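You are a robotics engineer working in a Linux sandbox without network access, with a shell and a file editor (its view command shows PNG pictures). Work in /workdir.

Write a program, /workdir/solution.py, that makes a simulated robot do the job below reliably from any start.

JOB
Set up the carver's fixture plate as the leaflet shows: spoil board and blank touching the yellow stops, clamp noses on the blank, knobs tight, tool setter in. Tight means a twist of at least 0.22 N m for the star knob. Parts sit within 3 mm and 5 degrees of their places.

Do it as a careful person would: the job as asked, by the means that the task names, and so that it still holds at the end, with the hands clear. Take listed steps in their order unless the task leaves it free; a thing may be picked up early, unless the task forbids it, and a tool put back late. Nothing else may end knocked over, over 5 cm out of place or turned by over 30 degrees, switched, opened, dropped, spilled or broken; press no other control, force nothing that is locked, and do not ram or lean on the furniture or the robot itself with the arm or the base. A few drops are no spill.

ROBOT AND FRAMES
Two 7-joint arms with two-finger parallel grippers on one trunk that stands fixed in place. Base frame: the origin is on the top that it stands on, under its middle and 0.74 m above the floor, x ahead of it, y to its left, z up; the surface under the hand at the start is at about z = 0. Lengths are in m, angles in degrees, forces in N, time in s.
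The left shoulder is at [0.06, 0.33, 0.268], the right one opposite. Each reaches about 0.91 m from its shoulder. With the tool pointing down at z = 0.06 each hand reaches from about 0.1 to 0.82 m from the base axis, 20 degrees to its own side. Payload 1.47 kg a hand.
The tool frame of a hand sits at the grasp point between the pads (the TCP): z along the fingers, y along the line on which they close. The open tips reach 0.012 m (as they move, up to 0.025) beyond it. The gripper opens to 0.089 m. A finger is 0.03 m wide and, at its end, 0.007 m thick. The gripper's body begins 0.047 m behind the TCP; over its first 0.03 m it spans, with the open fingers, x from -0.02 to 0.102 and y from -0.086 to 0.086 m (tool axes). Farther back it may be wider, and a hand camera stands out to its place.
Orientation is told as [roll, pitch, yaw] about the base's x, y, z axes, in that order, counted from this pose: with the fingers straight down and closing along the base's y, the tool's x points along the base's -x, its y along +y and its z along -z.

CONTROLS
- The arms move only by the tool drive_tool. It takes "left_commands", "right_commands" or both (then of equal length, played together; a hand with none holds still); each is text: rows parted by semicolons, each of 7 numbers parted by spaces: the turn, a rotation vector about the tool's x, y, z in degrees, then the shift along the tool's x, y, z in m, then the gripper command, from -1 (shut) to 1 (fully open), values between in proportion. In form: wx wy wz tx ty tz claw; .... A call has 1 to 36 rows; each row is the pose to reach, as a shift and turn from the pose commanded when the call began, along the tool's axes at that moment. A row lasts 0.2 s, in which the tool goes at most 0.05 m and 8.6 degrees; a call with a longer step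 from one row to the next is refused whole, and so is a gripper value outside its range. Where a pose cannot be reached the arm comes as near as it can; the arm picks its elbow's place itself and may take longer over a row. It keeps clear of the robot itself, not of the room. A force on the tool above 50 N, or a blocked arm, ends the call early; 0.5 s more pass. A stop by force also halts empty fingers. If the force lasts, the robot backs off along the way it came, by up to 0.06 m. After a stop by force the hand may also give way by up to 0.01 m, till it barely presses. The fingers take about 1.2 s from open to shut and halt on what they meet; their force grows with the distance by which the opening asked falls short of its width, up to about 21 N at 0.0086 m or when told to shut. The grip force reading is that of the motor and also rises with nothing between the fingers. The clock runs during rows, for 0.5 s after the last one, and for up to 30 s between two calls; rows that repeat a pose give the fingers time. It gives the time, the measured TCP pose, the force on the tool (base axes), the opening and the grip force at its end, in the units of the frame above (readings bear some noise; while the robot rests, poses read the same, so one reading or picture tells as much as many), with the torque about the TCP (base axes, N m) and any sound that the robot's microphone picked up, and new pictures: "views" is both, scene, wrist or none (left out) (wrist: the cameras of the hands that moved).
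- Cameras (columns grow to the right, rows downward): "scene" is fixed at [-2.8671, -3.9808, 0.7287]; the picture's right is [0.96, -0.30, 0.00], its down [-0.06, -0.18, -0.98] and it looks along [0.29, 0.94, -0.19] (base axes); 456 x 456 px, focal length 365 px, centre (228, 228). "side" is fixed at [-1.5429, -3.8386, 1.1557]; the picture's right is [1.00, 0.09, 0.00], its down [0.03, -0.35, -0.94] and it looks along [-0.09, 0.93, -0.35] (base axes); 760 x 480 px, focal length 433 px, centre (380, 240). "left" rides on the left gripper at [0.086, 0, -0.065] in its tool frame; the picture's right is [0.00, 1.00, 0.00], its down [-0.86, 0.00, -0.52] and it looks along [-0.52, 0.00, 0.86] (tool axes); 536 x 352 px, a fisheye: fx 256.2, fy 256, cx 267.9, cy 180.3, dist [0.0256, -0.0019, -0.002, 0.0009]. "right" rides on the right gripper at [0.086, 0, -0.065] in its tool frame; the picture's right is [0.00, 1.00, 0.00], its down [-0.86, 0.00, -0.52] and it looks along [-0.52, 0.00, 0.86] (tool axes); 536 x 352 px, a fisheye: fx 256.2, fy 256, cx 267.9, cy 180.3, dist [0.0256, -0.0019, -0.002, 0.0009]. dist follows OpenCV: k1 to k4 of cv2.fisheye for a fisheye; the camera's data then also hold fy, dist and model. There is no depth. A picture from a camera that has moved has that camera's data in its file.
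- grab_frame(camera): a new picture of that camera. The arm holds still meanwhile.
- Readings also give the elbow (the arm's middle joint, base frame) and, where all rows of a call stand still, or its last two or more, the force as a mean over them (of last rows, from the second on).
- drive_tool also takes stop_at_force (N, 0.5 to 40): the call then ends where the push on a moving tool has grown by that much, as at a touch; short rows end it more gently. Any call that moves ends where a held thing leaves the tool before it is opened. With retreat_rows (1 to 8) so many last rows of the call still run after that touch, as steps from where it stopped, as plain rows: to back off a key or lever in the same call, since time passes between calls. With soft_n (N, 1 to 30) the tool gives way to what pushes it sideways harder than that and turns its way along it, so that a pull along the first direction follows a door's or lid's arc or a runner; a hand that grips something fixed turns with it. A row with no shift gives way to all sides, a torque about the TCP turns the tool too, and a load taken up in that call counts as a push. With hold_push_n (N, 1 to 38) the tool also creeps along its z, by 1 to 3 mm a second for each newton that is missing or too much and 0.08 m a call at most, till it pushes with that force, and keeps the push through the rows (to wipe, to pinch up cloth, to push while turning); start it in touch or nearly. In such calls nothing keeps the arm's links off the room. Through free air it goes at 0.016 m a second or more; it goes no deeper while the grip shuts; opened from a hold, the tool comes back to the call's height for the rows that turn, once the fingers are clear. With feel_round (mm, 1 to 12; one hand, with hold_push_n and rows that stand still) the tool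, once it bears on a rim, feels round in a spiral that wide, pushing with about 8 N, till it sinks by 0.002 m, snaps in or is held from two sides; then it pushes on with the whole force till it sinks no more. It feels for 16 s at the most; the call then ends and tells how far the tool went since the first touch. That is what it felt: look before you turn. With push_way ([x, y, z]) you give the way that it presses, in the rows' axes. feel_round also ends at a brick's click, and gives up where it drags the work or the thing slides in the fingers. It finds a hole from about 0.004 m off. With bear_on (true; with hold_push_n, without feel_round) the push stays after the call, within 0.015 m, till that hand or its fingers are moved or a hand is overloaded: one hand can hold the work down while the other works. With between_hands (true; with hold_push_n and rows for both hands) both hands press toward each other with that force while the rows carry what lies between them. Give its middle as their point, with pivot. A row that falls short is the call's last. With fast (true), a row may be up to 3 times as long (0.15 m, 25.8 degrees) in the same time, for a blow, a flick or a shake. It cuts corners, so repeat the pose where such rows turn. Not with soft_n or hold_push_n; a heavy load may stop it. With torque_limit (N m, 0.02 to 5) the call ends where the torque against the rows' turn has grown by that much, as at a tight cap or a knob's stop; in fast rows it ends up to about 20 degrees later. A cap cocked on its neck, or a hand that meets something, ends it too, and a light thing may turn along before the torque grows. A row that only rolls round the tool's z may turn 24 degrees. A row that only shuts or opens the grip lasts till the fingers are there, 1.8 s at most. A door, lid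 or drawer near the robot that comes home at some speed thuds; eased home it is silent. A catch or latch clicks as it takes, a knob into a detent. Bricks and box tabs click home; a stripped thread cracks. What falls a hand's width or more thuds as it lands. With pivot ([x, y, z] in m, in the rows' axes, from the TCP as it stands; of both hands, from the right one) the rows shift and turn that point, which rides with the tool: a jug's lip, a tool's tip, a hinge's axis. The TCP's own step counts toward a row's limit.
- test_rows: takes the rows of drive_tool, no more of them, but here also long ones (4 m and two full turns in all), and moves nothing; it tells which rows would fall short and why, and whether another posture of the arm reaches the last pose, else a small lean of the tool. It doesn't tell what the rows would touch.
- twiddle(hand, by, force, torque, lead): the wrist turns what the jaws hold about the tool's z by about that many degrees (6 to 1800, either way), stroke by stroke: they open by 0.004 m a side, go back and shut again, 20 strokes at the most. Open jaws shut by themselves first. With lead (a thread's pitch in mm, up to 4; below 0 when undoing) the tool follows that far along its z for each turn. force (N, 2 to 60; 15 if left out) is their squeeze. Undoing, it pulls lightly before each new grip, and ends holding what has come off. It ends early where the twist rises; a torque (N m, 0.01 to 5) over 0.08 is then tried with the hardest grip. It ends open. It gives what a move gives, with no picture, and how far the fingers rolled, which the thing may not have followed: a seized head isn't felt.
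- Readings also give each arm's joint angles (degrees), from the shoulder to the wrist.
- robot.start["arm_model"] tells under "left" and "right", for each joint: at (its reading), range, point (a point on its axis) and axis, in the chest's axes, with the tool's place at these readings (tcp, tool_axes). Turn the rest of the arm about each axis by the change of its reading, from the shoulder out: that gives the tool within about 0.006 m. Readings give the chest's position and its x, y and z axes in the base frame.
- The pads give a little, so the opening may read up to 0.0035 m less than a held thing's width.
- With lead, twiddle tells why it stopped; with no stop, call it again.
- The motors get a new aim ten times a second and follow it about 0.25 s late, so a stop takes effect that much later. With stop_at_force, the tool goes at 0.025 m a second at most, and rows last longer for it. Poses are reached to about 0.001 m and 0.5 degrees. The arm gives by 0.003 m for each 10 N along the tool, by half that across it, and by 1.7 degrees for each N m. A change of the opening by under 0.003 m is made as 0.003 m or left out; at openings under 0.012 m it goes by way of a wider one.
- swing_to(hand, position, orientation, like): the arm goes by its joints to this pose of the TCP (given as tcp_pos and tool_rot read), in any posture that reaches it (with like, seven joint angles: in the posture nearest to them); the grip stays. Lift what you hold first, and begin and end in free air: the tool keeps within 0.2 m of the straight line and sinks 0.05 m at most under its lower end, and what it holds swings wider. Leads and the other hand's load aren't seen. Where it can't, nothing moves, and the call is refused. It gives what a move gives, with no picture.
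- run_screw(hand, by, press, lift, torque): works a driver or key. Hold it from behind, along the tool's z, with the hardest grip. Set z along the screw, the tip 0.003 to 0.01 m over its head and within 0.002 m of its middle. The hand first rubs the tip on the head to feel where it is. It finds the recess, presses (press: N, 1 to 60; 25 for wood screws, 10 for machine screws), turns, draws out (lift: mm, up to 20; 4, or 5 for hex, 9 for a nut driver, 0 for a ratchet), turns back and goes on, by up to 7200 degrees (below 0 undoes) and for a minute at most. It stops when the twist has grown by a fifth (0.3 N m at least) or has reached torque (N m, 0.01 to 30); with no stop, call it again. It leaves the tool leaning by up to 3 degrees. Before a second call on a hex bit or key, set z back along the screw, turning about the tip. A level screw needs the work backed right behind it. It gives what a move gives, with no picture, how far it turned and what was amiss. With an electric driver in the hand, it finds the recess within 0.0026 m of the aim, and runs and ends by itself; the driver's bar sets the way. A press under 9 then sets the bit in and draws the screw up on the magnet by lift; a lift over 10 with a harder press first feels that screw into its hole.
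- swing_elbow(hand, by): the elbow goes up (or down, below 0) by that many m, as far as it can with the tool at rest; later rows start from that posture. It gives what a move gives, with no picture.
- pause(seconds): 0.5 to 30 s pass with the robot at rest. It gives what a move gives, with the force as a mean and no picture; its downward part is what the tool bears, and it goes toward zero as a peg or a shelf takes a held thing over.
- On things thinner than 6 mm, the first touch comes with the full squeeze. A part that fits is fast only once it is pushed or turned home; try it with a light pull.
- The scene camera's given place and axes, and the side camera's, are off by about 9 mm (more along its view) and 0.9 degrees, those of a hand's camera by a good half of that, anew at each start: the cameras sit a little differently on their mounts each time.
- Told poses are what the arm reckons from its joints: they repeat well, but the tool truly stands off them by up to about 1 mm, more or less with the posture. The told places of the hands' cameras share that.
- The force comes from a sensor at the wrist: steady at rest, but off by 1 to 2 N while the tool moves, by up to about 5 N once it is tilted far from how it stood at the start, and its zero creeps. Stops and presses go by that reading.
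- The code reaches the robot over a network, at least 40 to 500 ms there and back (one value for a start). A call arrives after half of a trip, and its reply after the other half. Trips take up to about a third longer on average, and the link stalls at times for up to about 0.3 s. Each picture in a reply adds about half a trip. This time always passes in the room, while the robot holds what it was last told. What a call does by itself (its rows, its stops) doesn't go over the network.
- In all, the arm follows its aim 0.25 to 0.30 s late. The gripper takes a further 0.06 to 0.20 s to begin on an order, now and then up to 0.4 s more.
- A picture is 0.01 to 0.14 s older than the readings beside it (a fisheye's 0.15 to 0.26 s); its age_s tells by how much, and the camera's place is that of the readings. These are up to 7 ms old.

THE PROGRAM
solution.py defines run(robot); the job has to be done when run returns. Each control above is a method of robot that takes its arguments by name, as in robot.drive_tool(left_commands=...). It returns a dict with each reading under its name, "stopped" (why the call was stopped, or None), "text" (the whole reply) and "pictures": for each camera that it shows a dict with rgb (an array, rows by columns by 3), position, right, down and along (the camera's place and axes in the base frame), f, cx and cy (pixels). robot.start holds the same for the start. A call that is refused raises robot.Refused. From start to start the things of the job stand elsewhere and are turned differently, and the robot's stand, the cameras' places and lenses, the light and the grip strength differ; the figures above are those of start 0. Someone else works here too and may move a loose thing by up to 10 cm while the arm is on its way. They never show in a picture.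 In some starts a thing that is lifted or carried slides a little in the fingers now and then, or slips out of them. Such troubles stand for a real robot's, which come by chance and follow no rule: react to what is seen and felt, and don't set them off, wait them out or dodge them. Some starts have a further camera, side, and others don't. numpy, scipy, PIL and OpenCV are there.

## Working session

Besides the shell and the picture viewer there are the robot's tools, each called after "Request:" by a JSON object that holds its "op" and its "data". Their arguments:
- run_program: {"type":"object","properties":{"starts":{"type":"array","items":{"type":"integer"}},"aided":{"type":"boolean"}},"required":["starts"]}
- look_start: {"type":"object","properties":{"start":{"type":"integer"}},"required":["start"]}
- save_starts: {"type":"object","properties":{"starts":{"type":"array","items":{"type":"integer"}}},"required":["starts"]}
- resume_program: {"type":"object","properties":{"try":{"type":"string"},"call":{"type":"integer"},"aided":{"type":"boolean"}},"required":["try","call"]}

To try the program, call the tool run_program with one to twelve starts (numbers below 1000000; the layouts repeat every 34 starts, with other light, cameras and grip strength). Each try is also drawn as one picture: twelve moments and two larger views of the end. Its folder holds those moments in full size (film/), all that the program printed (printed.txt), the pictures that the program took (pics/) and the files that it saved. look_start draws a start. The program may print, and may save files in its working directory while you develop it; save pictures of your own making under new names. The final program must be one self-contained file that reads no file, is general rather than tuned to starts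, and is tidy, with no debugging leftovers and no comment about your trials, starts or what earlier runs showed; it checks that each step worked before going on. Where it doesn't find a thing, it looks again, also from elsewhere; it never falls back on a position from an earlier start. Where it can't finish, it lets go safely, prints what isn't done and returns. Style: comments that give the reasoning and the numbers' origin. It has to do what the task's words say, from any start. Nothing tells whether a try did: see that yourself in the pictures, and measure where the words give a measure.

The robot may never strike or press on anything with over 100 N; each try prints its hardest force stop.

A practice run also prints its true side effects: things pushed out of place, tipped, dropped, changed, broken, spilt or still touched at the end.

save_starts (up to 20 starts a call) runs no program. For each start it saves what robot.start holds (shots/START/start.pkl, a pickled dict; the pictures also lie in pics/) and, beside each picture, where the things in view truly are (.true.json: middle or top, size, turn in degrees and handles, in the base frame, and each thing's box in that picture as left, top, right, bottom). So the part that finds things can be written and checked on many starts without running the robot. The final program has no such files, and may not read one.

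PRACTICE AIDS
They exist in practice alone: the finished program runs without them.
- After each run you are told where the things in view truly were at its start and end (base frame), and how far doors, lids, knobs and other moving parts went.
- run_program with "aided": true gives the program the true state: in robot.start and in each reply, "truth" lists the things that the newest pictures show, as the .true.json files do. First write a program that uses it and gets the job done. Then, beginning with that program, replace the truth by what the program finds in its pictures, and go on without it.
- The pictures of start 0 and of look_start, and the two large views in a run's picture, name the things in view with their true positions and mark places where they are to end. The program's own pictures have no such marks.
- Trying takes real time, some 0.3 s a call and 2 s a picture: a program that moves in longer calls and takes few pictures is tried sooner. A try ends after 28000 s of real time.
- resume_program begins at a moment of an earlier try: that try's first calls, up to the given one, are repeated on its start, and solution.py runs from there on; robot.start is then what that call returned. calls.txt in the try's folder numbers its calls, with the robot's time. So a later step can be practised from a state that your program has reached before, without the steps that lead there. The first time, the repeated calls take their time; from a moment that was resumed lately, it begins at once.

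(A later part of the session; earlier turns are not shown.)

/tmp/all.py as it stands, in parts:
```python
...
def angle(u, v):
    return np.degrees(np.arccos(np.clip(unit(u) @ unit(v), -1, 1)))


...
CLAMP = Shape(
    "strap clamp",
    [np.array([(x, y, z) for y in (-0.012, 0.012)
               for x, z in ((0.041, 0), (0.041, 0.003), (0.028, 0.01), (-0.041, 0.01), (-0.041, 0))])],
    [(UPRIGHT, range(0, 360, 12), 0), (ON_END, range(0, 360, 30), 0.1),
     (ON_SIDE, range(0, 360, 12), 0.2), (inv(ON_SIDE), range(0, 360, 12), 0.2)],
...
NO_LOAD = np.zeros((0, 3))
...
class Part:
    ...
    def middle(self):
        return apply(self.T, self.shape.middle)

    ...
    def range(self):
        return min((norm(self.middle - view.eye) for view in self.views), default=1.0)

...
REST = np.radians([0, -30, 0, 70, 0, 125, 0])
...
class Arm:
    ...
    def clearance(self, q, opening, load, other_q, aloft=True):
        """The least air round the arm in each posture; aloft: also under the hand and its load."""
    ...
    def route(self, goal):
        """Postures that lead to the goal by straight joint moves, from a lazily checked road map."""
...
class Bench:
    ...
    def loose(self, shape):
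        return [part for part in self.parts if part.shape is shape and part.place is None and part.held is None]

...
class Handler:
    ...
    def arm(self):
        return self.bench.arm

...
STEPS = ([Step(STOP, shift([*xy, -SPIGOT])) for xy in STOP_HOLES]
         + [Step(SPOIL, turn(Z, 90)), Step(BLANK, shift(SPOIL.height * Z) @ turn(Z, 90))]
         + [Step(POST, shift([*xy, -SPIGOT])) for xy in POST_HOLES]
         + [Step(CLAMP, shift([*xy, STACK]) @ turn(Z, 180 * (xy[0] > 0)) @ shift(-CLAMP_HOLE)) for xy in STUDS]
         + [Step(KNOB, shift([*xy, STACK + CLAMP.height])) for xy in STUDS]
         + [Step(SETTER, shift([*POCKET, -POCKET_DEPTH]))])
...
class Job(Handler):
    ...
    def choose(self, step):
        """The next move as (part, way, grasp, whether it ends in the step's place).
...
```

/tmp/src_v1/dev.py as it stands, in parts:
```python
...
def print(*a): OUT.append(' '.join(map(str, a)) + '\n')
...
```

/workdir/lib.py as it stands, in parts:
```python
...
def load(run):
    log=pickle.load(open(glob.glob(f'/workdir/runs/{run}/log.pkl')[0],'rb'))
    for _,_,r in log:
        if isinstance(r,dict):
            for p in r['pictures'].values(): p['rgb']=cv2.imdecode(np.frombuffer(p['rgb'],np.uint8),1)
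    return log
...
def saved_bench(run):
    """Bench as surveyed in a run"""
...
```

Request:
{"op": "run_program", "data": {"starts": [300,301,302,303]}}

```text
start 300: the program ran to its end; ended at 1782 s after 651 calls; force stops 0; side effects: none; picture: runs/039_start300/film.png
truly, at the start (base frame, m): yellow stop middle [0.115, -0.03, 0.018], turned 137.0 degrees; red heel post middle [0.098, 0.042, 0.021], turned 162.0 degrees; blue strap clamp middle [0.149, -0.23, 0.005], turned 44.0 degrees; yellow stop middle [0.139, 0.049, 0.018], turned -135.0 degrees; red heel post middle [0.239, 0.11, 0.021], turned 150.0 degrees; blue strap clamp middle [0.194, -0.546, 0.005], turned -1.0 degrees; yellow stop middle [0.566, 0.069, 0.018], turned -165.0 degrees; red heel post middle [0.34, 0.32, 0.021], turned 145.0 degrees; blue strap clamp middle [0.447, -0.406, 0.005], turned -26.0 degrees; spoil board middle [0.254, 0.204, 0.005], turned -91.0 degrees; thick carving blank middle [0.344, 0.188, 0.009], turned -99.0 degrees; green tool setter middle [0.083, -0.444, 0.016], turned 75.0 degrees; star knob middle [0.377, -0.29, 0.012], turned 3.0 degrees; star knob middle [0.343, -0.372, 0.012], turned -40.0 degrees; star knob middle [0.427, -0.508, 0.012], turned 116.0 degrees; leaflet middle [0.61, -0.195, 0.133], turned -94.0 degrees
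truly, at the end (base frame, m): yellow stop middle [0.333, -0.003, 0.023], turned -149.0 degrees; red heel post middle [0.245, -0.15, 0.026], turned -63.0 degrees; blue strap clamp middle [0.274, -0.151, 0.051], turned -90.0 degrees; yellow stop middle [0.37, -0.051, 0.023], turned 79.0 degrees; red heel post middle [0.245, -0.054, 0.026], turned 137.0 degrees; blue strap clamp middle [0.274, -0.054, 0.051], turned -90.0 degrees; yellow stop middle [0.37, -0.152, 0.023], turned 147.0 degrees; blue strap clamp middle [0.392, -0.102, 0.051], turned 90.0 degrees; spoil board middle [0.334, -0.101, 0.023], turned -90.0 degrees; thick carving blank middle [0.334, -0.102, 0.037], turned -90.0 degrees; green tool setter middle [0.403, -0.21, 0.026], turned -169.0 degrees; star knob middle [0.383, -0.102, 0.067], turned 89.0 degrees; star knob middle [0.283, -0.15, 0.067], turned 54.0 degrees; star knob middle [0.283, -0.054, 0.067], turned -28.0 degrees
[51] REFUSED swing_to it found no way there; nothing moved
TEST slide yellow stop [ 0.205 -0.405  0.008] by [-0.071  0.032]  lean 20 -> [ 0.138 -0.375  0.008]
TEST stranded yellow stop aim [ 0.137 -0.375] at [ 0.149 -0.374  0.008] lean 90 True
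TEST trouble there is no room to set it down as it is held
TEST slide star knob [0.163 0.193 0.012] by [-0.048  0.063]  lean 40 -> [0.118 0.252 0.012]
TEST stranded star knob aim [0.117 0.253] at [0.12  0.253 0.012] lean 0 True
strap clamp: the right arm finds no free way.
strap clamp: the right arm finds no free way.
strap clamp: the right arm finds no free way.
strap clamp: the right arm finds no free way.
strap clamp: the right arm finds no free way.
strap clamp: the right arm finds no free way.
strap clamp: the right arm finds no free way.
strap clamp: the right arm finds no free way.
strap clamp: the right arm finds no free way.
strap clamp: the right arm finds no free way.
strap clamp: the right arm was stopped on its way: stopped (right hand): the held thing left the tool; the commanded pose is now the measured one.
[595] REFUSED swing_to it found no way there; nothing moved
[641] REFUSED swing_to it found no way there; nothing moved
The fixture is set up.
calls 652 cpu 104

start 301: the program ran to its end; ended at 988 s after 314 calls; force stops 0; side effects: none; picture: runs/039_start301/film.png
truly, at the start (base frame, m): yellow stop middle [0.559, 0.237, 0.018], turned -150.0 degrees; red heel post middle [0.442, 0.331, 0.021], turned 4.0 degrees; blue strap clamp middle [0.24, -0.579, 0.005], turned 127.0 degrees; yellow stop middle [0.451, -0.017, 0.018], turned 37.0 degrees; red heel post middle [0.514, 0.335, 0.021], turned 173.0 degrees; blue strap clamp middle [0.465, -0.389, 0.005], turned -158.0 degrees; yellow stop middle [0.473, 0.294, 0.018], turned -4.0 degrees; red heel post middle [0.475, 0.032, 0.021], turned -171.0 degrees; blue strap clamp middle [0.273, -0.399, 0.005], turned 164.0 degrees; spoil board middle [0.151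, 0.177, 0.005], turned 100.0 degrees; thick carving blank middle [0.338, 0.201, 0.009], turned -87.0 degrees; green tool setter middle [0.198, -0.311, 0.016], turned 173.0 degrees; star knob middle [0.148, -0.201, 0.012], turned -122.0 degrees; star knob middle [0.386, -0.341, 0.012], turned 17.0 degrees; star knob middle [0.257, -0.293, 0.012], turned 134.0 degrees; drilled post block middle [0.453, 0.173, 0.01], turned -90.0 degrees
truly, at the end (base frame, m): yellow stop middle [0.333, -0.003, 0.023], turned 124.0 degrees; red heel post middle [0.442, 0.331, 0.021], turned 4.0 degrees; blue strap clamp middle [0.24, -0.579, 0.005], turned 127.0 degrees; yellow stop middle [0.089, -0.014, 0.008], turned 168.0 degrees; red heel post middle [0.514, 0.335, 0.021], turned 173.0 degrees; blue strap clamp middle [0.465, -0.389, 0.005], turned -158.0 degrees; yellow stop middle [0.369, -0.051, 0.023], turned -61.0 degrees; red heel post middle [0.402, -0.5, 0.021], turned 133.0 degrees; blue strap clamp middle [0.273, -0.399, 0.005], turned 164.0 degrees; spoil board middle [0.151, 0.177, 0.005], turned 100.0 degrees; thick carving blank middle [0.338, 0.201, 0.009], turned -87.0 degrees; green tool setter middle [0.459, -0.601, 0.016], turned 118.0 degrees; star knob middle [0.148, -0.201, 0.012], turned -122.0 degrees; star knob middle [0.386, -0.341, 0.012], turned 17.0 degrees; star knob middle [0.257, -0.293, 0.012], turned 134.0 degrees
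TEST slide yellow stop [ 0.143 -0.046  0.008] by [-0.063  0.018]  lean 20 -> [ 0.084 -0.029  0.008]
TEST stranded yellow stop aim [ 0.069 -0.025] at [ 0.087 -0.03   0.008] lean 90 True
TEST trouble there is no room to set it down as it is held
TEST trouble there is no room to set it down as it is held
TEST slide yellow stop [ 0.087 -0.03   0.008] by [-0.019 -0.061]  lean 40 -> [ 0.069 -0.088  0.008]
yellow stop: it had to be slid into the open.
TEST slide yellow stop [ 0.069 -0.054  0.008] by [0.034 0.002]  lean 20 -> [ 0.099 -0.051  0.008]
yellow stop: it had to be slid into the open.
TEST slide yellow stop [ 0.075 -0.044  0.008] by [0.034 0.006]  lean 20 -> [ 0.106 -0.038  0.008]
yellow stop: it had to be slid into the open.
TEST slide yellow stop [ 0.082 -0.034  0.008] by [0.024 0.024]  lean 40 -> [ 0.103 -0.012  0.008]
yellow stop: it had to be slid into the open.
yellow stop: no hand can get at it.
yellow stop: no hand can get at it.
yellow stop: no hand can get at it.
yellow stop: no hand can get at it.
yellow stop: no hand can get at it.
yellow stop: no hand can get at it.
yellow stop: no hand can get at it.
yellow stop: no hand can get at it.
yellow stop: no hand can get at it.
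yellow stop: no hand can get at it.
Giving up: the yellow stop could not be put in its place.
Not done: yellow stop, spoil board, blank, red heel post, red heel post, red heel post, strap clamp, strap clamp, strap clamp, star knob, star knob, star knob, tool setter.
calls 315 cpu 1121

start 302: the program ran to its end; ended at 1959 s after 758 calls; force stops 0; side effects: none; picture: runs/039_start302/film.png
truly, at the start (base frame, m): yellow stop middle [0.572, 0.292, 0.018], turned -116.0 degrees; red heel post middle [0.253, 0.332, 0.021], turned -126.0 degrees; blue strap clamp middle [0.479, -0.394, 0.005], turned -51.0 degrees; yellow stop middle [0.289, 0.159, 0.018], turned -55.0 degrees; red heel post middle [0.46, -0.067, 0.021], turned -29.0 degrees; blue strap clamp middle [0.345, -0.218, 0.005], turned 78.0 degrees; yellow stop middle [0.457, 0.01, 0.018], turned 126.0 degrees; red heel post middle [0.538, 0.279, 0.011], turned 92.0 degrees; blue strap clamp middle [0.494, -0.142, 0.005], turned 179.0 degrees; spoil board middle [0.178, 0.187, 0.005], turned -96.0 degrees; thick carving blank middle [0.346, 0.273, 0.009], turned -91.0 degrees; green tool setter middle [0.161, 0.01, 0.016], turned -59.0 degrees; star knob middle [0.497, -0.306, 0.012], turned -25.0 degrees; star knob middle [0.337, -0.31, 0.012], turned -59.0 degrees; star knob middle [0.357, -0.377, 0.012], turned 111.0 degrees; drilled post block middle [0.448, 0.279, 0.01], turned -88.0 degrees
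truly, at the end (base frame, m): yellow stop middle [0.37, -0.052, 0.023], turned -166.0 degrees; red heel post middle [0.421, -0.002, 0.026], turned -52.0 degrees; blue strap clamp middle [0.274, 0.047, 0.051], turned -90.0 degrees; yellow stop middle [0.333, 0.097, 0.023], turned -99.0 degrees; red heel post middle [0.245, 0.046, 0.026], turned 4.0 degrees; blue strap clamp middle [0.392, -0.001, 0.051], turned 90.0 degrees; yellow stop middle [0.37, 0.048, 0.023], turned 78.0 degrees; red heel post middle [0.245, -0.05, 0.026], turned 101.0 degrees; blue strap clamp middle [0.273, -0.05, 0.051], turned -90.0 degrees; spoil board middle [0.334, -0.001, 0.023], turned 90.0 degrees; thick carving blank middle [0.334, -0.001, 0.037], turned -90.0 degrees; green tool setter middle [0.404, -0.11, 0.026], turned -89.0 degrees; star knob middle [0.283, 0.046, 0.067], turned 119.0 degrees; star knob middle [0.283, -0.05, 0.067], turned -21.0 degrees; star knob middle [0.383, -0.002, 0.067], turned -118.0 degrees
133 -0.287  0.008]
TEST stranded yellow stop aim [ 0.134 -0.287] at [ 0.139 -0.262  0.008] lean 90 True
TEST slide red heel post [0.187 0.427 0.011] by [-0.062 -0.046]  lean 40 -> [0.129 0.384 0.011]
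TEST stranded red heel post aim [0.129 0.384] at [0.127 0.394 0.011] lean 90 True
TEST slide star knob [0.611 0.29  0.012] by [-0.002 -0.08 ]  lean 20 -> [0.607 0.215 0.012]
TEST stranded star knob aim [0.608 0.214] at [0.609 0.216 0.012] lean 0 True
TEST slide red heel post [0.127 0.394 0.011] by [ 0.032 -0.01 ]  lean 30 -> [0.157 0.386 0.011]
red heel post: it had to be slid into the open.
TEST slide red heel post [0.144 0.381 0.011] by [ 0.024 -0.024]  lean 30 -> [0.166 0.36  0.011]
red heel post: it had to be slid into the open.
strap clamp: the fingers did not close on it.
star knob: no hand can get at it.
TEST slide star knob [0.606 0.216 0.012] by [0.03  0.016]  lean 40 -> [0.632 0.23  0.012]
star knob: it had to be slid into the open.
TEST slide star knob [0.624 0.217 0.012] by [-0.031  0.014]  lean 36 -> [0.597 0.229 0.012]
star knob: it had to be slid into the open.
star knob: no hand can get at it.
TEST slide star knob [0.609 0.213 0.012] by [0.028 0.02 ]  lean 40 -> [0.633 0.232 0.012]
star knob: it had to be slid into the open.
star knob: no hand can get at it.
TEST slide star knob [0.623 0.215 0.012] by [0.03  0.015]  lean 40 -> [0.651 0.229 0.012]
star knob: it had to be slid into the open.
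star knob: no hand can get at it.
The fixture is set up.
calls 759 cpu 165

start 303: the program ran to its end; ended at 1847 s after 671 calls; force stops 0; side effects: none; picture: runs/039_start303/film.png
truly, at the start (base frame, m): yellow stop middle [0.619, 0.387, 0.018], turned -58.0 degrees; red heel post middle [0.44, 0.355, 0.021], turned 79.0 degrees; blue strap clamp middle [0.155, 0.237, 0.005], turned -180.0 degrees; yellow stop middle [0.619, 0.476, 0.018], turned -62.0 degrees; red heel post middle [0.546, 0.442, 0.011], turned -86.0 degrees; blue strap clamp middle [0.103, -0.003, 0.005], turned 75.0 degrees; yellow stop middle [0.612, 0.521, 0.018], turned 117.0 degrees; red heel post middle [0.377, 0.355, 0.021], turned -14.0 degrees; blue strap clamp middle [0.428, -0.183, 0.005], turned 134.0 degrees; spoil board middle [0.154, 0.464, 0.005], turned -102.0 degrees; thick carving blank middle [0.314, 0.491, 0.009], turned -70.0 degrees; green tool setter middle [0.315, -0.027, 0.016], turned 67.0 degrees; star knob middle [0.141, -0.098, 0.012], turned 133.0 degrees; star knob middle [0.404, -0.004, 0.012], turned -114.0 degrees; star knob middle [0.196, -0.016, 0.012], turned 49.0 degrees; leaflet middle [0.602, 0.141, 0.133], turned -93.0 degrees
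truly, at the end (base frame, m): yellow stop middle [0.37, 0.149, 0.023], turned -169.0 degrees; red heel post middle [0.421, 0.198, 0.026], turned -25.0 degrees; blue strap clamp middle [0.391, 0.197, 0.051], turned 90.0 degrees; yellow stop middle [0.37, 0.248, 0.023], turned -93.0 degrees; blue strap clamp middle [0.274, 0.15, 0.051], turned -90.0 degrees; red heel post middle [0.245, 0.246, 0.026], turned -12.0 degrees; blue strap clamp middle [0.273, 0.246, 0.051], turned -90.0 degrees; spoil board middle [0.334, 0.199, 0.023], turned 90.0 degrees; thick carving blank middle [0.334, 0.198, 0.037], turned -90.0 degrees; green tool setter middle [0.403, 0.09, 0.026], turned 93.0 degrees; star knob middle [0.383, 0.198, 0.067], turned -56.0 degrees; star knob middle [0.283, 0.246, 0.067], turned -3.0 degrees; star knob middle [0.283, 0.15, 0.067], turned 11.0 degrees
TEST trouble the hand met something on its way down
TEST slide red heel post [ 0.582 -0.168  0.011] by [0.004 0.078]  lean 20 -> [ 0.586 -0.094  0.011]
TEST stranded red heel post aim [ 0.586 -0.095] at [ 0.588 -0.102  0.011] lean 90 True
TEST slide star knob [ 0.223 -0.316  0.012] by [-0.078 -0.007]  lean 20 -> [ 0.149 -0.322  0.012]
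TEST stranded star knob aim [ 0.149 -0.323] at [ 0.152 -0.323  0.012] lean 0 True
spoil board: there is no room to set it down as it is held.
[355] REFUSED swing_to it found no way there; nothing moved
[357] REFUSED swing_to it found no way there; nothing moved
TEST slide star knob [ 0.149 -0.323  0.012] by [0.012 0.063]  lean 40 -> [ 0.159 -0.263  0.012]
star knob: it had to be slid into the open.
TEST slide star knob [ 0.142 -0.294  0.012] by [-0.007  0.033]  lean 40 -> [ 0.136 -0.265  0.012]
star knob: it had to be slid into the open.
TEST slide star knob [ 0.132 -0.28   0.012] by [-0.01   0.032]  lean 42 -> [ 0.123 -0.251  0.012]
star knob: it had to be slid into the open.
TEST slide star knob [ 0.117 -0.266  0.012] by [-0.02   0.028]  lean 40 -> [ 0.1   -0.241  0.012]
star knob: it had to be slid into the open.
The fixture is set up.
calls 672 cpu 126
```

```bash
cd /workdir && grep -n "" runs/039_start300/dev.txt | sed -n '/no free way/{=;q}' ; grep -v "check\|plate \[" runs/039_start300/dev.txt | grep -n -B14 -A16 -m1 "no free way" | cut -c1-260; cat cl.py | head -20
```

```text
109
50-[389] grip red heel post right tilt 0 open 0.0221 at [ 0.501 -0.601  0.021] fit [-0.069  0.118  0.036] 0.0523 0.84 0.8996118 q [-25, 25, -6, 117, 4, 38, 40]
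51-[394] in hand [-0.89  0.14  0.79] 0.3687 0.0356 0.0318 
52-[397] insert [0. 0. 0.] [0.51  0.337 0.098] [ 0.7 -0.8 -0.2]
53-[410] grip red heel post right tilt 0 open 0.0216 at [ 0.361 -0.6    0.021] fit [-0.167  0.264  0.017] 0.0862 0.83 0.9401709 q [-41, 8, -1, 143, 1, 29, 99]
54-[414] in hand [-0.8   0.14  0.9 ] 0.8 0.0404 0.0251 
55-[417] insert [0. 0. 0.] [0.086 0.125 0.112] [ 0.  -0.6 -0.4]
56-[434] grip strap clamp right tilt 0 open 0.0239 at [ 0.446 -0.405  0.005] fit [0.284 0.068 0.059] 0.0495 0.89 0.92975384 q [-1, 9, -10, 145, 4, 26, 101]
57-[434]    way up 0.0495 0.2784 [ 0. -0.  1.] 
58-[438] in hand [-0.696 -0.028  0.238] -0.97 0.0612 0.035 
59-[441] insert [0. 0. 0.] [-0.27  0.26  0.7 ] [ 0.2 -0.3  0.3]
60-[452] grip strap clamp right tilt 0 open 0.0239 at [ 0.194 -0.545  0.005] fit [0.495 0.15  0.03 ] 0.0724 0.92 0.9225559 q [-56, -15, -1, 174, -1, 21, 34]
61-[452]    way up 0.0724 0.185 [ 0. -0.  1.] 
62-[456] in hand [-0.17 -0.05  1.94] 1.62 0.0714 0.0205 
63-[459] insert [0. 0. 0.] [0.25 0.38 0.74] [ 0.7 -0.3 -0.5]
64:strap clamp: the right arm finds no free way.
65-strap clamp: the right arm finds no free way.
66-strap clamp: the right arm finds no free way.
67-strap clamp: the right arm finds no free way.
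68-strap clamp: the right arm finds no free way.
69-strap clamp: the right arm finds no free way.
70-strap clamp: the right arm finds no free way.
71-strap clamp: the right arm finds no free way.
72-strap clamp: the right arm finds no free way.
73-strap clamp: the right arm finds no free way.
74-[499] grip strap clamp right tilt 45 open 0.0817 at [ 0.148 -0.23   0.006] fit [-0.235  0.56   0.039] 0.0649 0.96 0.92889744 q [135, 45, -79, 155, 40, 79, 144]
75-[499]    way up 0.0649 0.021 [ 0. -0.  1.] 
76-[502] swing off by 40.1 deg
77-strap clamp: the right arm was stopped on its way: stopped (right hand): the held thing left the tool; the commanded pose is now the measured one.
78-[519] grip strap clamp left tilt 15 open 0.0239 at [ 0.201 -0.271  0.005] fit [-0.1    0.453 -0.02 ] 0.0253 0.92 0.9525281 q [76, 56, -1, 63, 4, 75, 12]
79-[519]    way up 0.0253 0.1058 [-0. -0.  1.] 
80-[523] in hand [ 0.154  0.189 -0.293] 0.0118 0.0574 0.0556 
# compact call list: python3 cl.py run from to
import sys,glob,pickle,numpy as np
log=pickle.load(open(glob.glob(f'/workdir/runs/{sys.argv[1]}/log.pkl')[0],'rb'))
a,b=int(sys.argv[2]),int(sys.argv[3])
for i in range(a,min(b+1,len(log))):
    n,kw,r=log[i]
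    if not isinstance(r,dict): print(i,n,'REFUSED',r[:150]);continue
    if n=='test_rows': print(i,n,r['text'][:200].replace('\n',' '));continue
    h=kw.get('hand') or kw.get('camera') or ('left' if 'left_commands' in kw else 'right')
    rows=kw.get(h+'_commands','').count(';')+1
    o={k:(np.round(v,2).tolist() if not isinstance(v,str) else v) for k,v in kw.items() if k not in('hand','left_commands','right_commands','position','orientation','like') and v!='none'}
    print(i,n[:5],h[0],rows,o or '',f"t{r['time_s']:.0f}",np.round(np.array(r[h+'_tcp_pos'])*1000,1).tolist(),r[h+'_tool_rot'],'F',r[h+'_force'],'o',round(r[h+'_opening']*1000,1),'g',r[h+'_gripper_force'],(r['stopped'] or '')[:90],r.get('sound',''), *([r[h+'_joint angles']] if len(sys.argv)>4 else []))
```

```bash
cd /workdir && export OMP_NUM_THREADS=1 && python3 cl.py 039_start300 459 506 j | cut -c1-230
```

```text
459 drive r 23 {'stop_at_force': 4.5} t926 [283.3, -53.8, 73.3] [0.3, 0.6, 0.3] F [0.7, -0.3, -0.5] o 23.9 g 27.8 stopped in row 22 (right hand): the force on the tool changed by as much as was asked; the  [43.5, -4.9, 7.4, 151.7,
460 drive r 2  t928 [283.3, -53.8, 73.3] [0.3, 0.6, 0.3] F [0.6, -0.4, -0.4] o 31.5 g 0.0   [43.5, -4.9, 7.4, 151.7, 2.2, 33.3, -131.3]
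461 drive r 3  t929 [282.8, -53.9, 130.4] [0.3, 0.5, 0.3] F [0.0, -0.3, -1.0] o 31.5 g 0.0   [43.7, -13.6, 7.2, 148.6, 3.2, 45.1, -132.0]
462 drive r 2  t931 [282.9, -53.7, 130.3] [0.3, 0.5, 0.3] F [0.3, -0.5, -0.6] o 39.6 g 0.1   [43.6, -13.5, 7.2, 148.5, 3.2, 45.1, -132.0]
463 drive r 2 {'views': 'wrist'} t932 [282.9, -53.7, 130.3] [0.3, 0.5, 0.3] F [0.1, -0.3, -0.8] o 39.6 g 0.0   [43.6, -13.5, 7.2, 148.5, 3.2, 45.1, -132.0]
464 drive r 2  t935 [282.9, -53.7, 130.3] [0.3, 0.5, 0.3] F [0.1, -0.4, -0.6] o 39.6 g 0.0   [43.6, -13.5, 7.2, 148.5, 3.2, 45.1, -132.0]
465 drive r 2 {'views': 'wrist'} t936 [282.9, -53.7, 130.3] [0.3, 0.5, 0.3] F [0.1, -0.4, -0.5] o 39.6 g 0.0   [43.6, -13.5, 7.2, 148.5, 3.2, 45.1, -132.0]
466 drive r 2  t940 [282.9, -53.7, 130.3] [0.3, 0.5, 0.3] F [0.2, -0.6, -0.8] o 39.6 g 0.0   [43.6, -13.5, 7.2, 148.5, 3.2, 45.1, -132.0]
467 drive r 2 {'views': 'wrist'} t941 [282.9, -53.7, 130.3] [0.3, 0.5, 0.3] F [0.3, -0.6, -0.7] o 39.6 g 0.0   [43.6, -13.5, 7.2, 148.5, 3.2, 45.1, -132.0]
468 drive r 2  t944 [282.9, -53.7, 130.3] [0.3, 0.5, 0.3] F [0.4, -0.4, -0.8] o 39.6 g 0.0   [43.6, -13.5, 7.2, 148.5, 3.2, 45.1, -132.0]
469 drive r 2 {'views': 'wrist'} t945 [282.9, -53.7, 130.3] [0.3, 0.5, 0.3] F [0.3, -0.3, -0.8] o 39.6 g 0.0   [43.6, -13.5, 7.2, 148.5, 3.2, 45.1, -132.0]
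470 drive r 2  t948 [282.9, -53.7, 130.3] [0.3, 0.5, 0.3] F [0.2, -0.4, -0.6] o 39.6 g 0.2   [43.6, -13.5, 7.2, 148.5, 3.2, 45.1, -132.0]
471 drive r 2 {'views': 'wrist'} t949 [282.9, -53.7, 130.3] [0.3, 0.5, 0.3] F [0.0, -0.5, -0.7] o 39.6 g 0.0   [43.6, -13.5, 7.2, 148.5, 3.2, 45.1, -132.0]
472 drive r 2  t953 [282.9, -53.7, 130.3] [0.3, 0.5, 0.3] F [0.0, -0.5, -0.5] o 39.6 g 0.0   [43.6, -13.5, 7.2, 148.5, 3.2, 45.1, -132.0]
473 drive r 2 {'views': 'wrist'} t954 [282.9, -53.7, 130.3] [0.3, 0.5, 0.3] F [0.0, -0.4, -0.7] o 39.6 g 0.1   [43.6, -13.5, 7.2, 148.5, 3.2, 45.1, -132.0]
474 drive r 2  t958 [282.9, -53.7, 130.3] [0.3, 0.5, 0.3] F [0.1, -0.4, -0.6] o 39.6 g 0.2   [43.6, -13.5, 7.2, 148.5, 3.2, 45.1, -132.0]
475 drive r 2 {'views': 'wrist'} t959 [282.9, -53.7, 130.3] [0.3, 0.5, 0.3] F [0.1, -0.3, -0.6] o 39.6 g 0.0   [43.6, -13.5, 7.2, 148.5, 3.2, 45.1, -132.0]
476 drive r 2  t962 [282.9, -53.7, 130.3] [0.3, 0.5, 0.3] F [0.1, -0.4, -0.5] o 39.6 g 0.1   [43.6, -13.5, 7.2, 148.5, 3.2, 45.1, -132.0]
477 drive r 2 {'views': 'wrist'} t963 [282.9, -53.7, 130.3] [0.3, 0.5, 0.3] F [0.2, -0.4, -0.6] o 39.6 g 0.0   [43.6, -13.5, 7.2, 148.5, 3.2, 45.1, -132.0]
478 drive r 2  t967 [282.9, -53.7, 130.3] [0.3, 0.5, 0.3] F [0.2, -0.3, -0.5] o 39.6 g 0.0   [43.6, -13.5, 7.2, 148.5, 3.2, 45.1, -132.0]
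479 drive r 2 {'views': 'wrist'} t968 [282.9, -53.7, 130.3] [0.3, 0.5, 0.3] F [0.1, -0.5, -0.3] o 39.6 g 0.1   [43.6, -13.5, 7.2, 148.5, 3.2, 45.1, -132.0]
480 drive r 2  t971 [282.9, -53.7, 130.3] [0.3, 0.5, 0.3] F [0.3, -0.4, -0.7] o 39.6 g 0.0   [43.6, -13.5, 7.2, 148.5, 3.2, 45.1, -132.0]
481 drive r 2 {'views': 'wrist'} t972 [282.9, -53.7, 130.3] [0.3, 0.5, 0.3] F [0.2, -0.4, -0.5] o 39.6 g 0.0   [43.6, -13.5, 7.2, 148.5, 3.2, 45.1, -132.0]
482 drive r 2  t976 [282.9, -53.7, 130.3] [0.3, 0.5, 0.3] F [0.0, -0.5, -0.6] o 39.6 g 0.1   [43.6, -13.5, 7.2, 148.5, 3.2, 45.1, -132.0]
483 drive r 2 {'views': 'wrist'} t977 [282.9, -53.7, 130.3] [0.3, 0.5, 0.3] F [0.0, -0.4, -0.6] o 39.6 g 0.1   [43.6, -13.5, 7.2, 148.5, 3.2, 45.1, -132.0]
484 swing r 1  t984 [526.0, 9.8, 307.4] [-0.7, 0.7, 158.6] F [0.5, -0.3, -0.6] o 39.6 g 0.1   [63.1, 22.5, -35.3, 79.0, 12.8, 81.5, 49.7]
485 swing r 1  t987 [148.2, -231.1, 124.9] [0.1, 44.9, 44.2] F [0.7, -0.2, 0.1] o 39.6 g 0.1   [153.5, 48.2, -107.1, 153.0, 27.5, 96.6, 145.1]
486 swing r 1  t988 [148.3, -230.9, 124.8] [0.2, 45.0, 44.4] F [0.5, -0.2, 0.3] o 39.6 g 0.0   [153.3, 48.1, -106.8, 152.9, 27.5, 96.6, 145.1]
487 swing r 1  t989 [148.3, -231.0, 124.8] [0.2, 45.0, 44.4] F [0.6, -0.2, 0.4] o 39.6 g 0.1   [153.3, 48.1, -106.8, 152.9, 27.5, 96.6, 145.1]
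488 swing r 1  t990 [148.3, -231.0, 124.8] [0.2, 45.0, 44.4] F [0.7, -0.2, 0.3] o 39.6 g 0.0   [153.3, 48.1, -106.8, 152.9, 27.5, 96.6, 145.1]
489 drive r 2  t992 [148.3, -231.0, 124.7] [0.2, 45.0, 44.4] F [0.7, -0.2, 0.2] o 88.8 g 0.0   [153.3, 48.1, -106.8, 152.9, 27.5, 96.6, 145.1]
490 drive r 2 {'views': 'wrist'} t993 [148.3, -231.0, 124.7] [0.2, 45.0, 44.4] F [0.5, 0.1, 0.5] o 88.8 g 0.1   [153.3, 48.1, -106.8, 152.9, 27.5, 96.6, 145.1]
491 swing r 1  t996 [148.3, -231.0, 124.7] [0.2, 45.0, 44.4] F [0.4, -0.1, 0.2] o 88.8 g 0.0   [153.3, 48.1, -106.8, 152.9, 27.5, 96.6, 145.1]
492 swing r 1  t997 [148.3, -231.0, 124.7] [0.2, 45.0, 44.4] F [0.7, -0.1, 0.2] o 88.8 g 0.0   [153.2, 48.1, -106.8, 152.9, 27.5, 96.6, 145.1]
493 swing r 1  t998 [148.3, -231.0, 124.7] [0.2, 45.0, 44.4] F [0.6, -0.3, 0.2] o 88.8 g 0.0   [153.3, 48.1, -106.8, 152.9, 27.5, 96.6, 145.1]
494 swing r 1  t999 [148.3, -231.0, 124.7] [0.2, 45.0, 44.4] F [0.3, -0.4, 0.0] o 88.8 g 0.1   [153.3, 48.1, -106.8, 152.9, 27.5, 96.6, 145.1]
495 test_rows every row is in reach
496 drive r 20 {'stop_at_force': 8} t1004 [147.5, -230.1, 31.6] [0.2, 45.1, 44.4] F [0.6, -0.2, 0.3] o 88.8 g 0.1   [136.8, 44.3, -80.9, 154.8, 39.2, 80.1, 145.0]
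497 drive r 5 {'stop_at_force': 8} t1006 [148.2, -230.9, 24.0] [0.2, 45.0, 44.9] F [0.5, -0.1, 0.1] o 88.8 g 0.2   [135.2, 44.6, -78.5, 154.6, 40.2, 78.7, 144.3]
498 drive r 2  t1007 [148.3, -230.9, 24.3] [0.2, 45.0, 44.9] F [0.3, -0.2, 0.9] o 81.7 g 27.6   [135.2, 44.6, -78.6, 154.6, 40.1, 78.7, 144.3]
499 drive r 2 {'views': 'wrist'} t1009 [148.4, -230.9, 24.3] [0.2, 45.0, 44.9] F [0.4, -0.3, 0.6] o 81.7 g 26.8   [135.2, 44.6, -78.6, 154.6, 40.1, 78.7, 144.3]
500 drive r 4 {'stop_at_force': 16} t1010 [148.5, -230.7, 38.8] [0.1, 45.0, 44.8] F [0.6, 0.2, -0.5] o 81.7 g 27.5   [138.6, 43.2, -83.4, 155.0, 37.3, 80.4, 145.6]
501 drive r 4  t1012 [147.7, -231.5, 129.5] [0.2, 45.0, 44.9] F [0.8, -0.1, -0.6] o 81.7 g 27.1   [154.6, 47.8, -108.4, 152.9, 26.5, 97.0, 145.3]
502 swing r 1  t1014 [212.5, -285.4, 115.6] [0.3, 45.4, 55.8] F [0.0, -0.6, -0.5] o 55.2 g 2.0 stopped (right hand): the held thing left the tool; the commanded pose is now the measured  [142.1, 45.9, -102.9, 154.0, 17.9, 83.4, 13
503 drive r 2  t1016 [213.2, -284.5, 115.6] [1.1, 45.3, 56.0] F [0.2, -0.4, 0.0] o 63.3 g 0.0   [141.4, 45.5, -102.8, 153.6, 17.9, 83.6, 131.6]
504 drive r 1  t1017 [213.2, -283.9, 130.8] [1.0, 45.2, 56.0] F [0.5, -0.4, 0.0] o 63.3 g 0.1   [143.2, 47.1, -106.1, 152.8, 16.8, 86.4, 130.4]
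505 drive r 2  t1018 [213.1, -283.8, 130.6] [1.1, 45.3, 56.0] F [0.5, -0.4, 0.0] o 63.3 g 0.0   [143.1, 47.0, -105.9, 152.8, 16.8, 86.5, 130.5]
506 drive r 2 {'views': 'wrist'} t1019 [213.1, -283.8, 130.6] [1.1, 45.3, 56.0] F [0.2, -0.4, -0.1] o 63.3 g 0.1   [143.1, 47.0, -105.9, 152.8, 16.8, 86.5, 130.5]
```

```bash
cd /workdir && export OMP_NUM_THREADS=1 && cat > t82.py <<'EOF'
from t63 import *
b=saved_bench('039_start300');j=Job.__new__(Job);j.bench=b;j.part=None;b.inspect=lambda p:None;j.slide=fake_slide
c=min(b.loose(CLAMP),key=lambda p:norm(p.middle[:2]-(.149,-.23)))
for sh,place in STEPS[:10]:
    p=[q for q in b.loose(sh) if q is not c][0];p.place=place;p.T=b.plate@place
print(c.middle,np.degrees(np.arctan2(c.T[1,0],c.T[0,0])),[(q.shape.name,q.middle[:2].round(3).tolist()) for q in b.parts if q is not c and norm(q.middle-c.middle)<.17])
R=b.arms[1];b.arm=R;R.q=np.radians([43.6,-13.5,7.2,148.5,3.2,45.1,-132.0]);R.opening=.04
for k in range(12):
    p,way,g,direct=j.choose(STEPS[10]);t0=time.time()
    try:r=len(way.arm.route(way.posture))
    except Trouble as e:r='NO'
    print(k,way.arm.side,direct,'w',g.width,'tilt',round(angle(way.tool[:3,2],-Z)),np.degrees(way.posture).round(),'cost %.1f'%way.cost,'air %.3f'%way.arm.clearance(way.posture[None],.04,NO_LOAD,REST)[0],r,'%.1fs'%(time.time()-t0))
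    way.arm.shunned.append(way.posture)
EOF
python3 t82.py; ls runs | grep -E "start(28|62|96|130|164|198|232)$"
```

```text
[ 0.1472 -0.2294  0.0051] 134.12578502476575 [('red heel post', [0.245, -0.15])]
0 right True w 0.024 tilt 30 [138. -67. -44. 169. -43. 105.  -4.] cost 2.2 air 0.017 1 0.0s
1 right True w 0.024 tilt 30 [152. -81. -53. 167. -48. 118.   9.] cost 2.3 air 0.017 1 0.0s
2 right True w 0.024 tilt 30 [138. -67. -44. 169. -43. 105.  -4.] cost 3.2 air 0.017 1 0.0s
3 right True w 0.024 tilt 30 [152. -81. -53. 167. -48. 118.   9.] cost 3.3 air 0.017 1 0.0s
4 right True w 0.024 tilt 30 [138. -67. -44. 169. -43. 105.  -4.] cost 4.2 air 0.017 1 0.0s
5 right True w 0.024 tilt 30 [152. -81. -53. 167. -48. 118.   9.] cost 4.3 air 0.017 1 0.0s
6 right True w 0.024 tilt 45 [-139.   65. -111.  166.   20.   84.  111.] cost 2.3 air 0.021 NO 0.8s
7 right True w 0.024 tilt 45 [-146.   84. -102.  164.   32.   92.   96.] cost 2.4 air 0.021 NO 0.7s
8 right True w 0.024 tilt 45 [-149.  100.  -98.  163.   39.  101.   85.] cost 2.8 air 0.021 NO 0.6s
9 right True w 0.024 tilt 45 [-139.   65. -111.  166.   20.   84.  111.] cost 3.3 air 0.021 NO 0.8s
10 right True w 0.024 tilt 45 [-129.   49. -123.  167.    6.   80.  126.] cost 3.5 air 0.021 NO 0.9s
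11 right True w 0.024 tilt 45 [-145.   84. -103.  166.   31.   91.   96.] cost 3.7 air 0.019 NO 0.7s
024_start28
```

```bash
cd /workdir && export OMP_NUM_THREADS=1 && cat > t83.py <<'EOF'
import glob,pickle,numpy as np,collections
H=collections.Counter();ex=[]
for f in sorted(glob.glob('runs/0[23]*/log.pkl')):
    try:log=pickle.load(open(f,'rb'))
    except Exception:continue
    for n,kw,r in log:
        if n=='swing_to':
            q=np.array(kw['like']);s=q[0]+q[2];H[int(s//30*30)]+=1
            if s>140 or s<-110:ex.append((f[5:-8],kw['hand'],q.round().tolist(),isinstance(r,dict)))
print(sorted(H.items()));print(len(ex))
for e in ex[:25]:print(e)
EOF
python3 t83.py; grep -c "no free way" runs/0[23]*/dev.txt runs/03[678]*/printed.txt | grep -v ":0"
```

```text
[(-150, 7), (-120, 5), (-90, 73), (-60, 464), (-30, 1317), (0, 2049), (30, 2701), (60, 1486), (90, 92), (120, 11)]
8
('020_start11', 'left', [-78.0, -44.0, -53.0, 167.0, -1.0, 77.0, -130.0], True)
('020_start11', 'left', [-79.0, -44.0, -54.0, 167.0, -1.0, 77.0, -130.0], True)
('021_start11', 'left', [-78.0, -44.0, -54.0, 167.0, -1.0, 76.0, -130.0], True)
('021_start11', 'left', [-79.0, -44.0, -54.0, 167.0, -1.0, 77.0, -130.0], True)
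('022_start11', 'left', [-63.0, -84.0, -64.0, 171.0, -34.0, 87.0, 90.0], True)
('022_start11', 'left', [-63.0, -84.0, -64.0, 171.0, -34.0, 88.0, 90.0], True)
('027_start3', 'left', [-130.0, -58.0, -3.0, 166.0, 4.0, 91.0, 19.0], True)
('027_start3', 'left', [-113.0, -67.0, 2.0, 137.0, 2.0, 110.0, 19.0], True)
runs/020_start10/dev.txt:1
runs/024_start0/dev.txt:6
runs/039_start300/dev.txt:10
```

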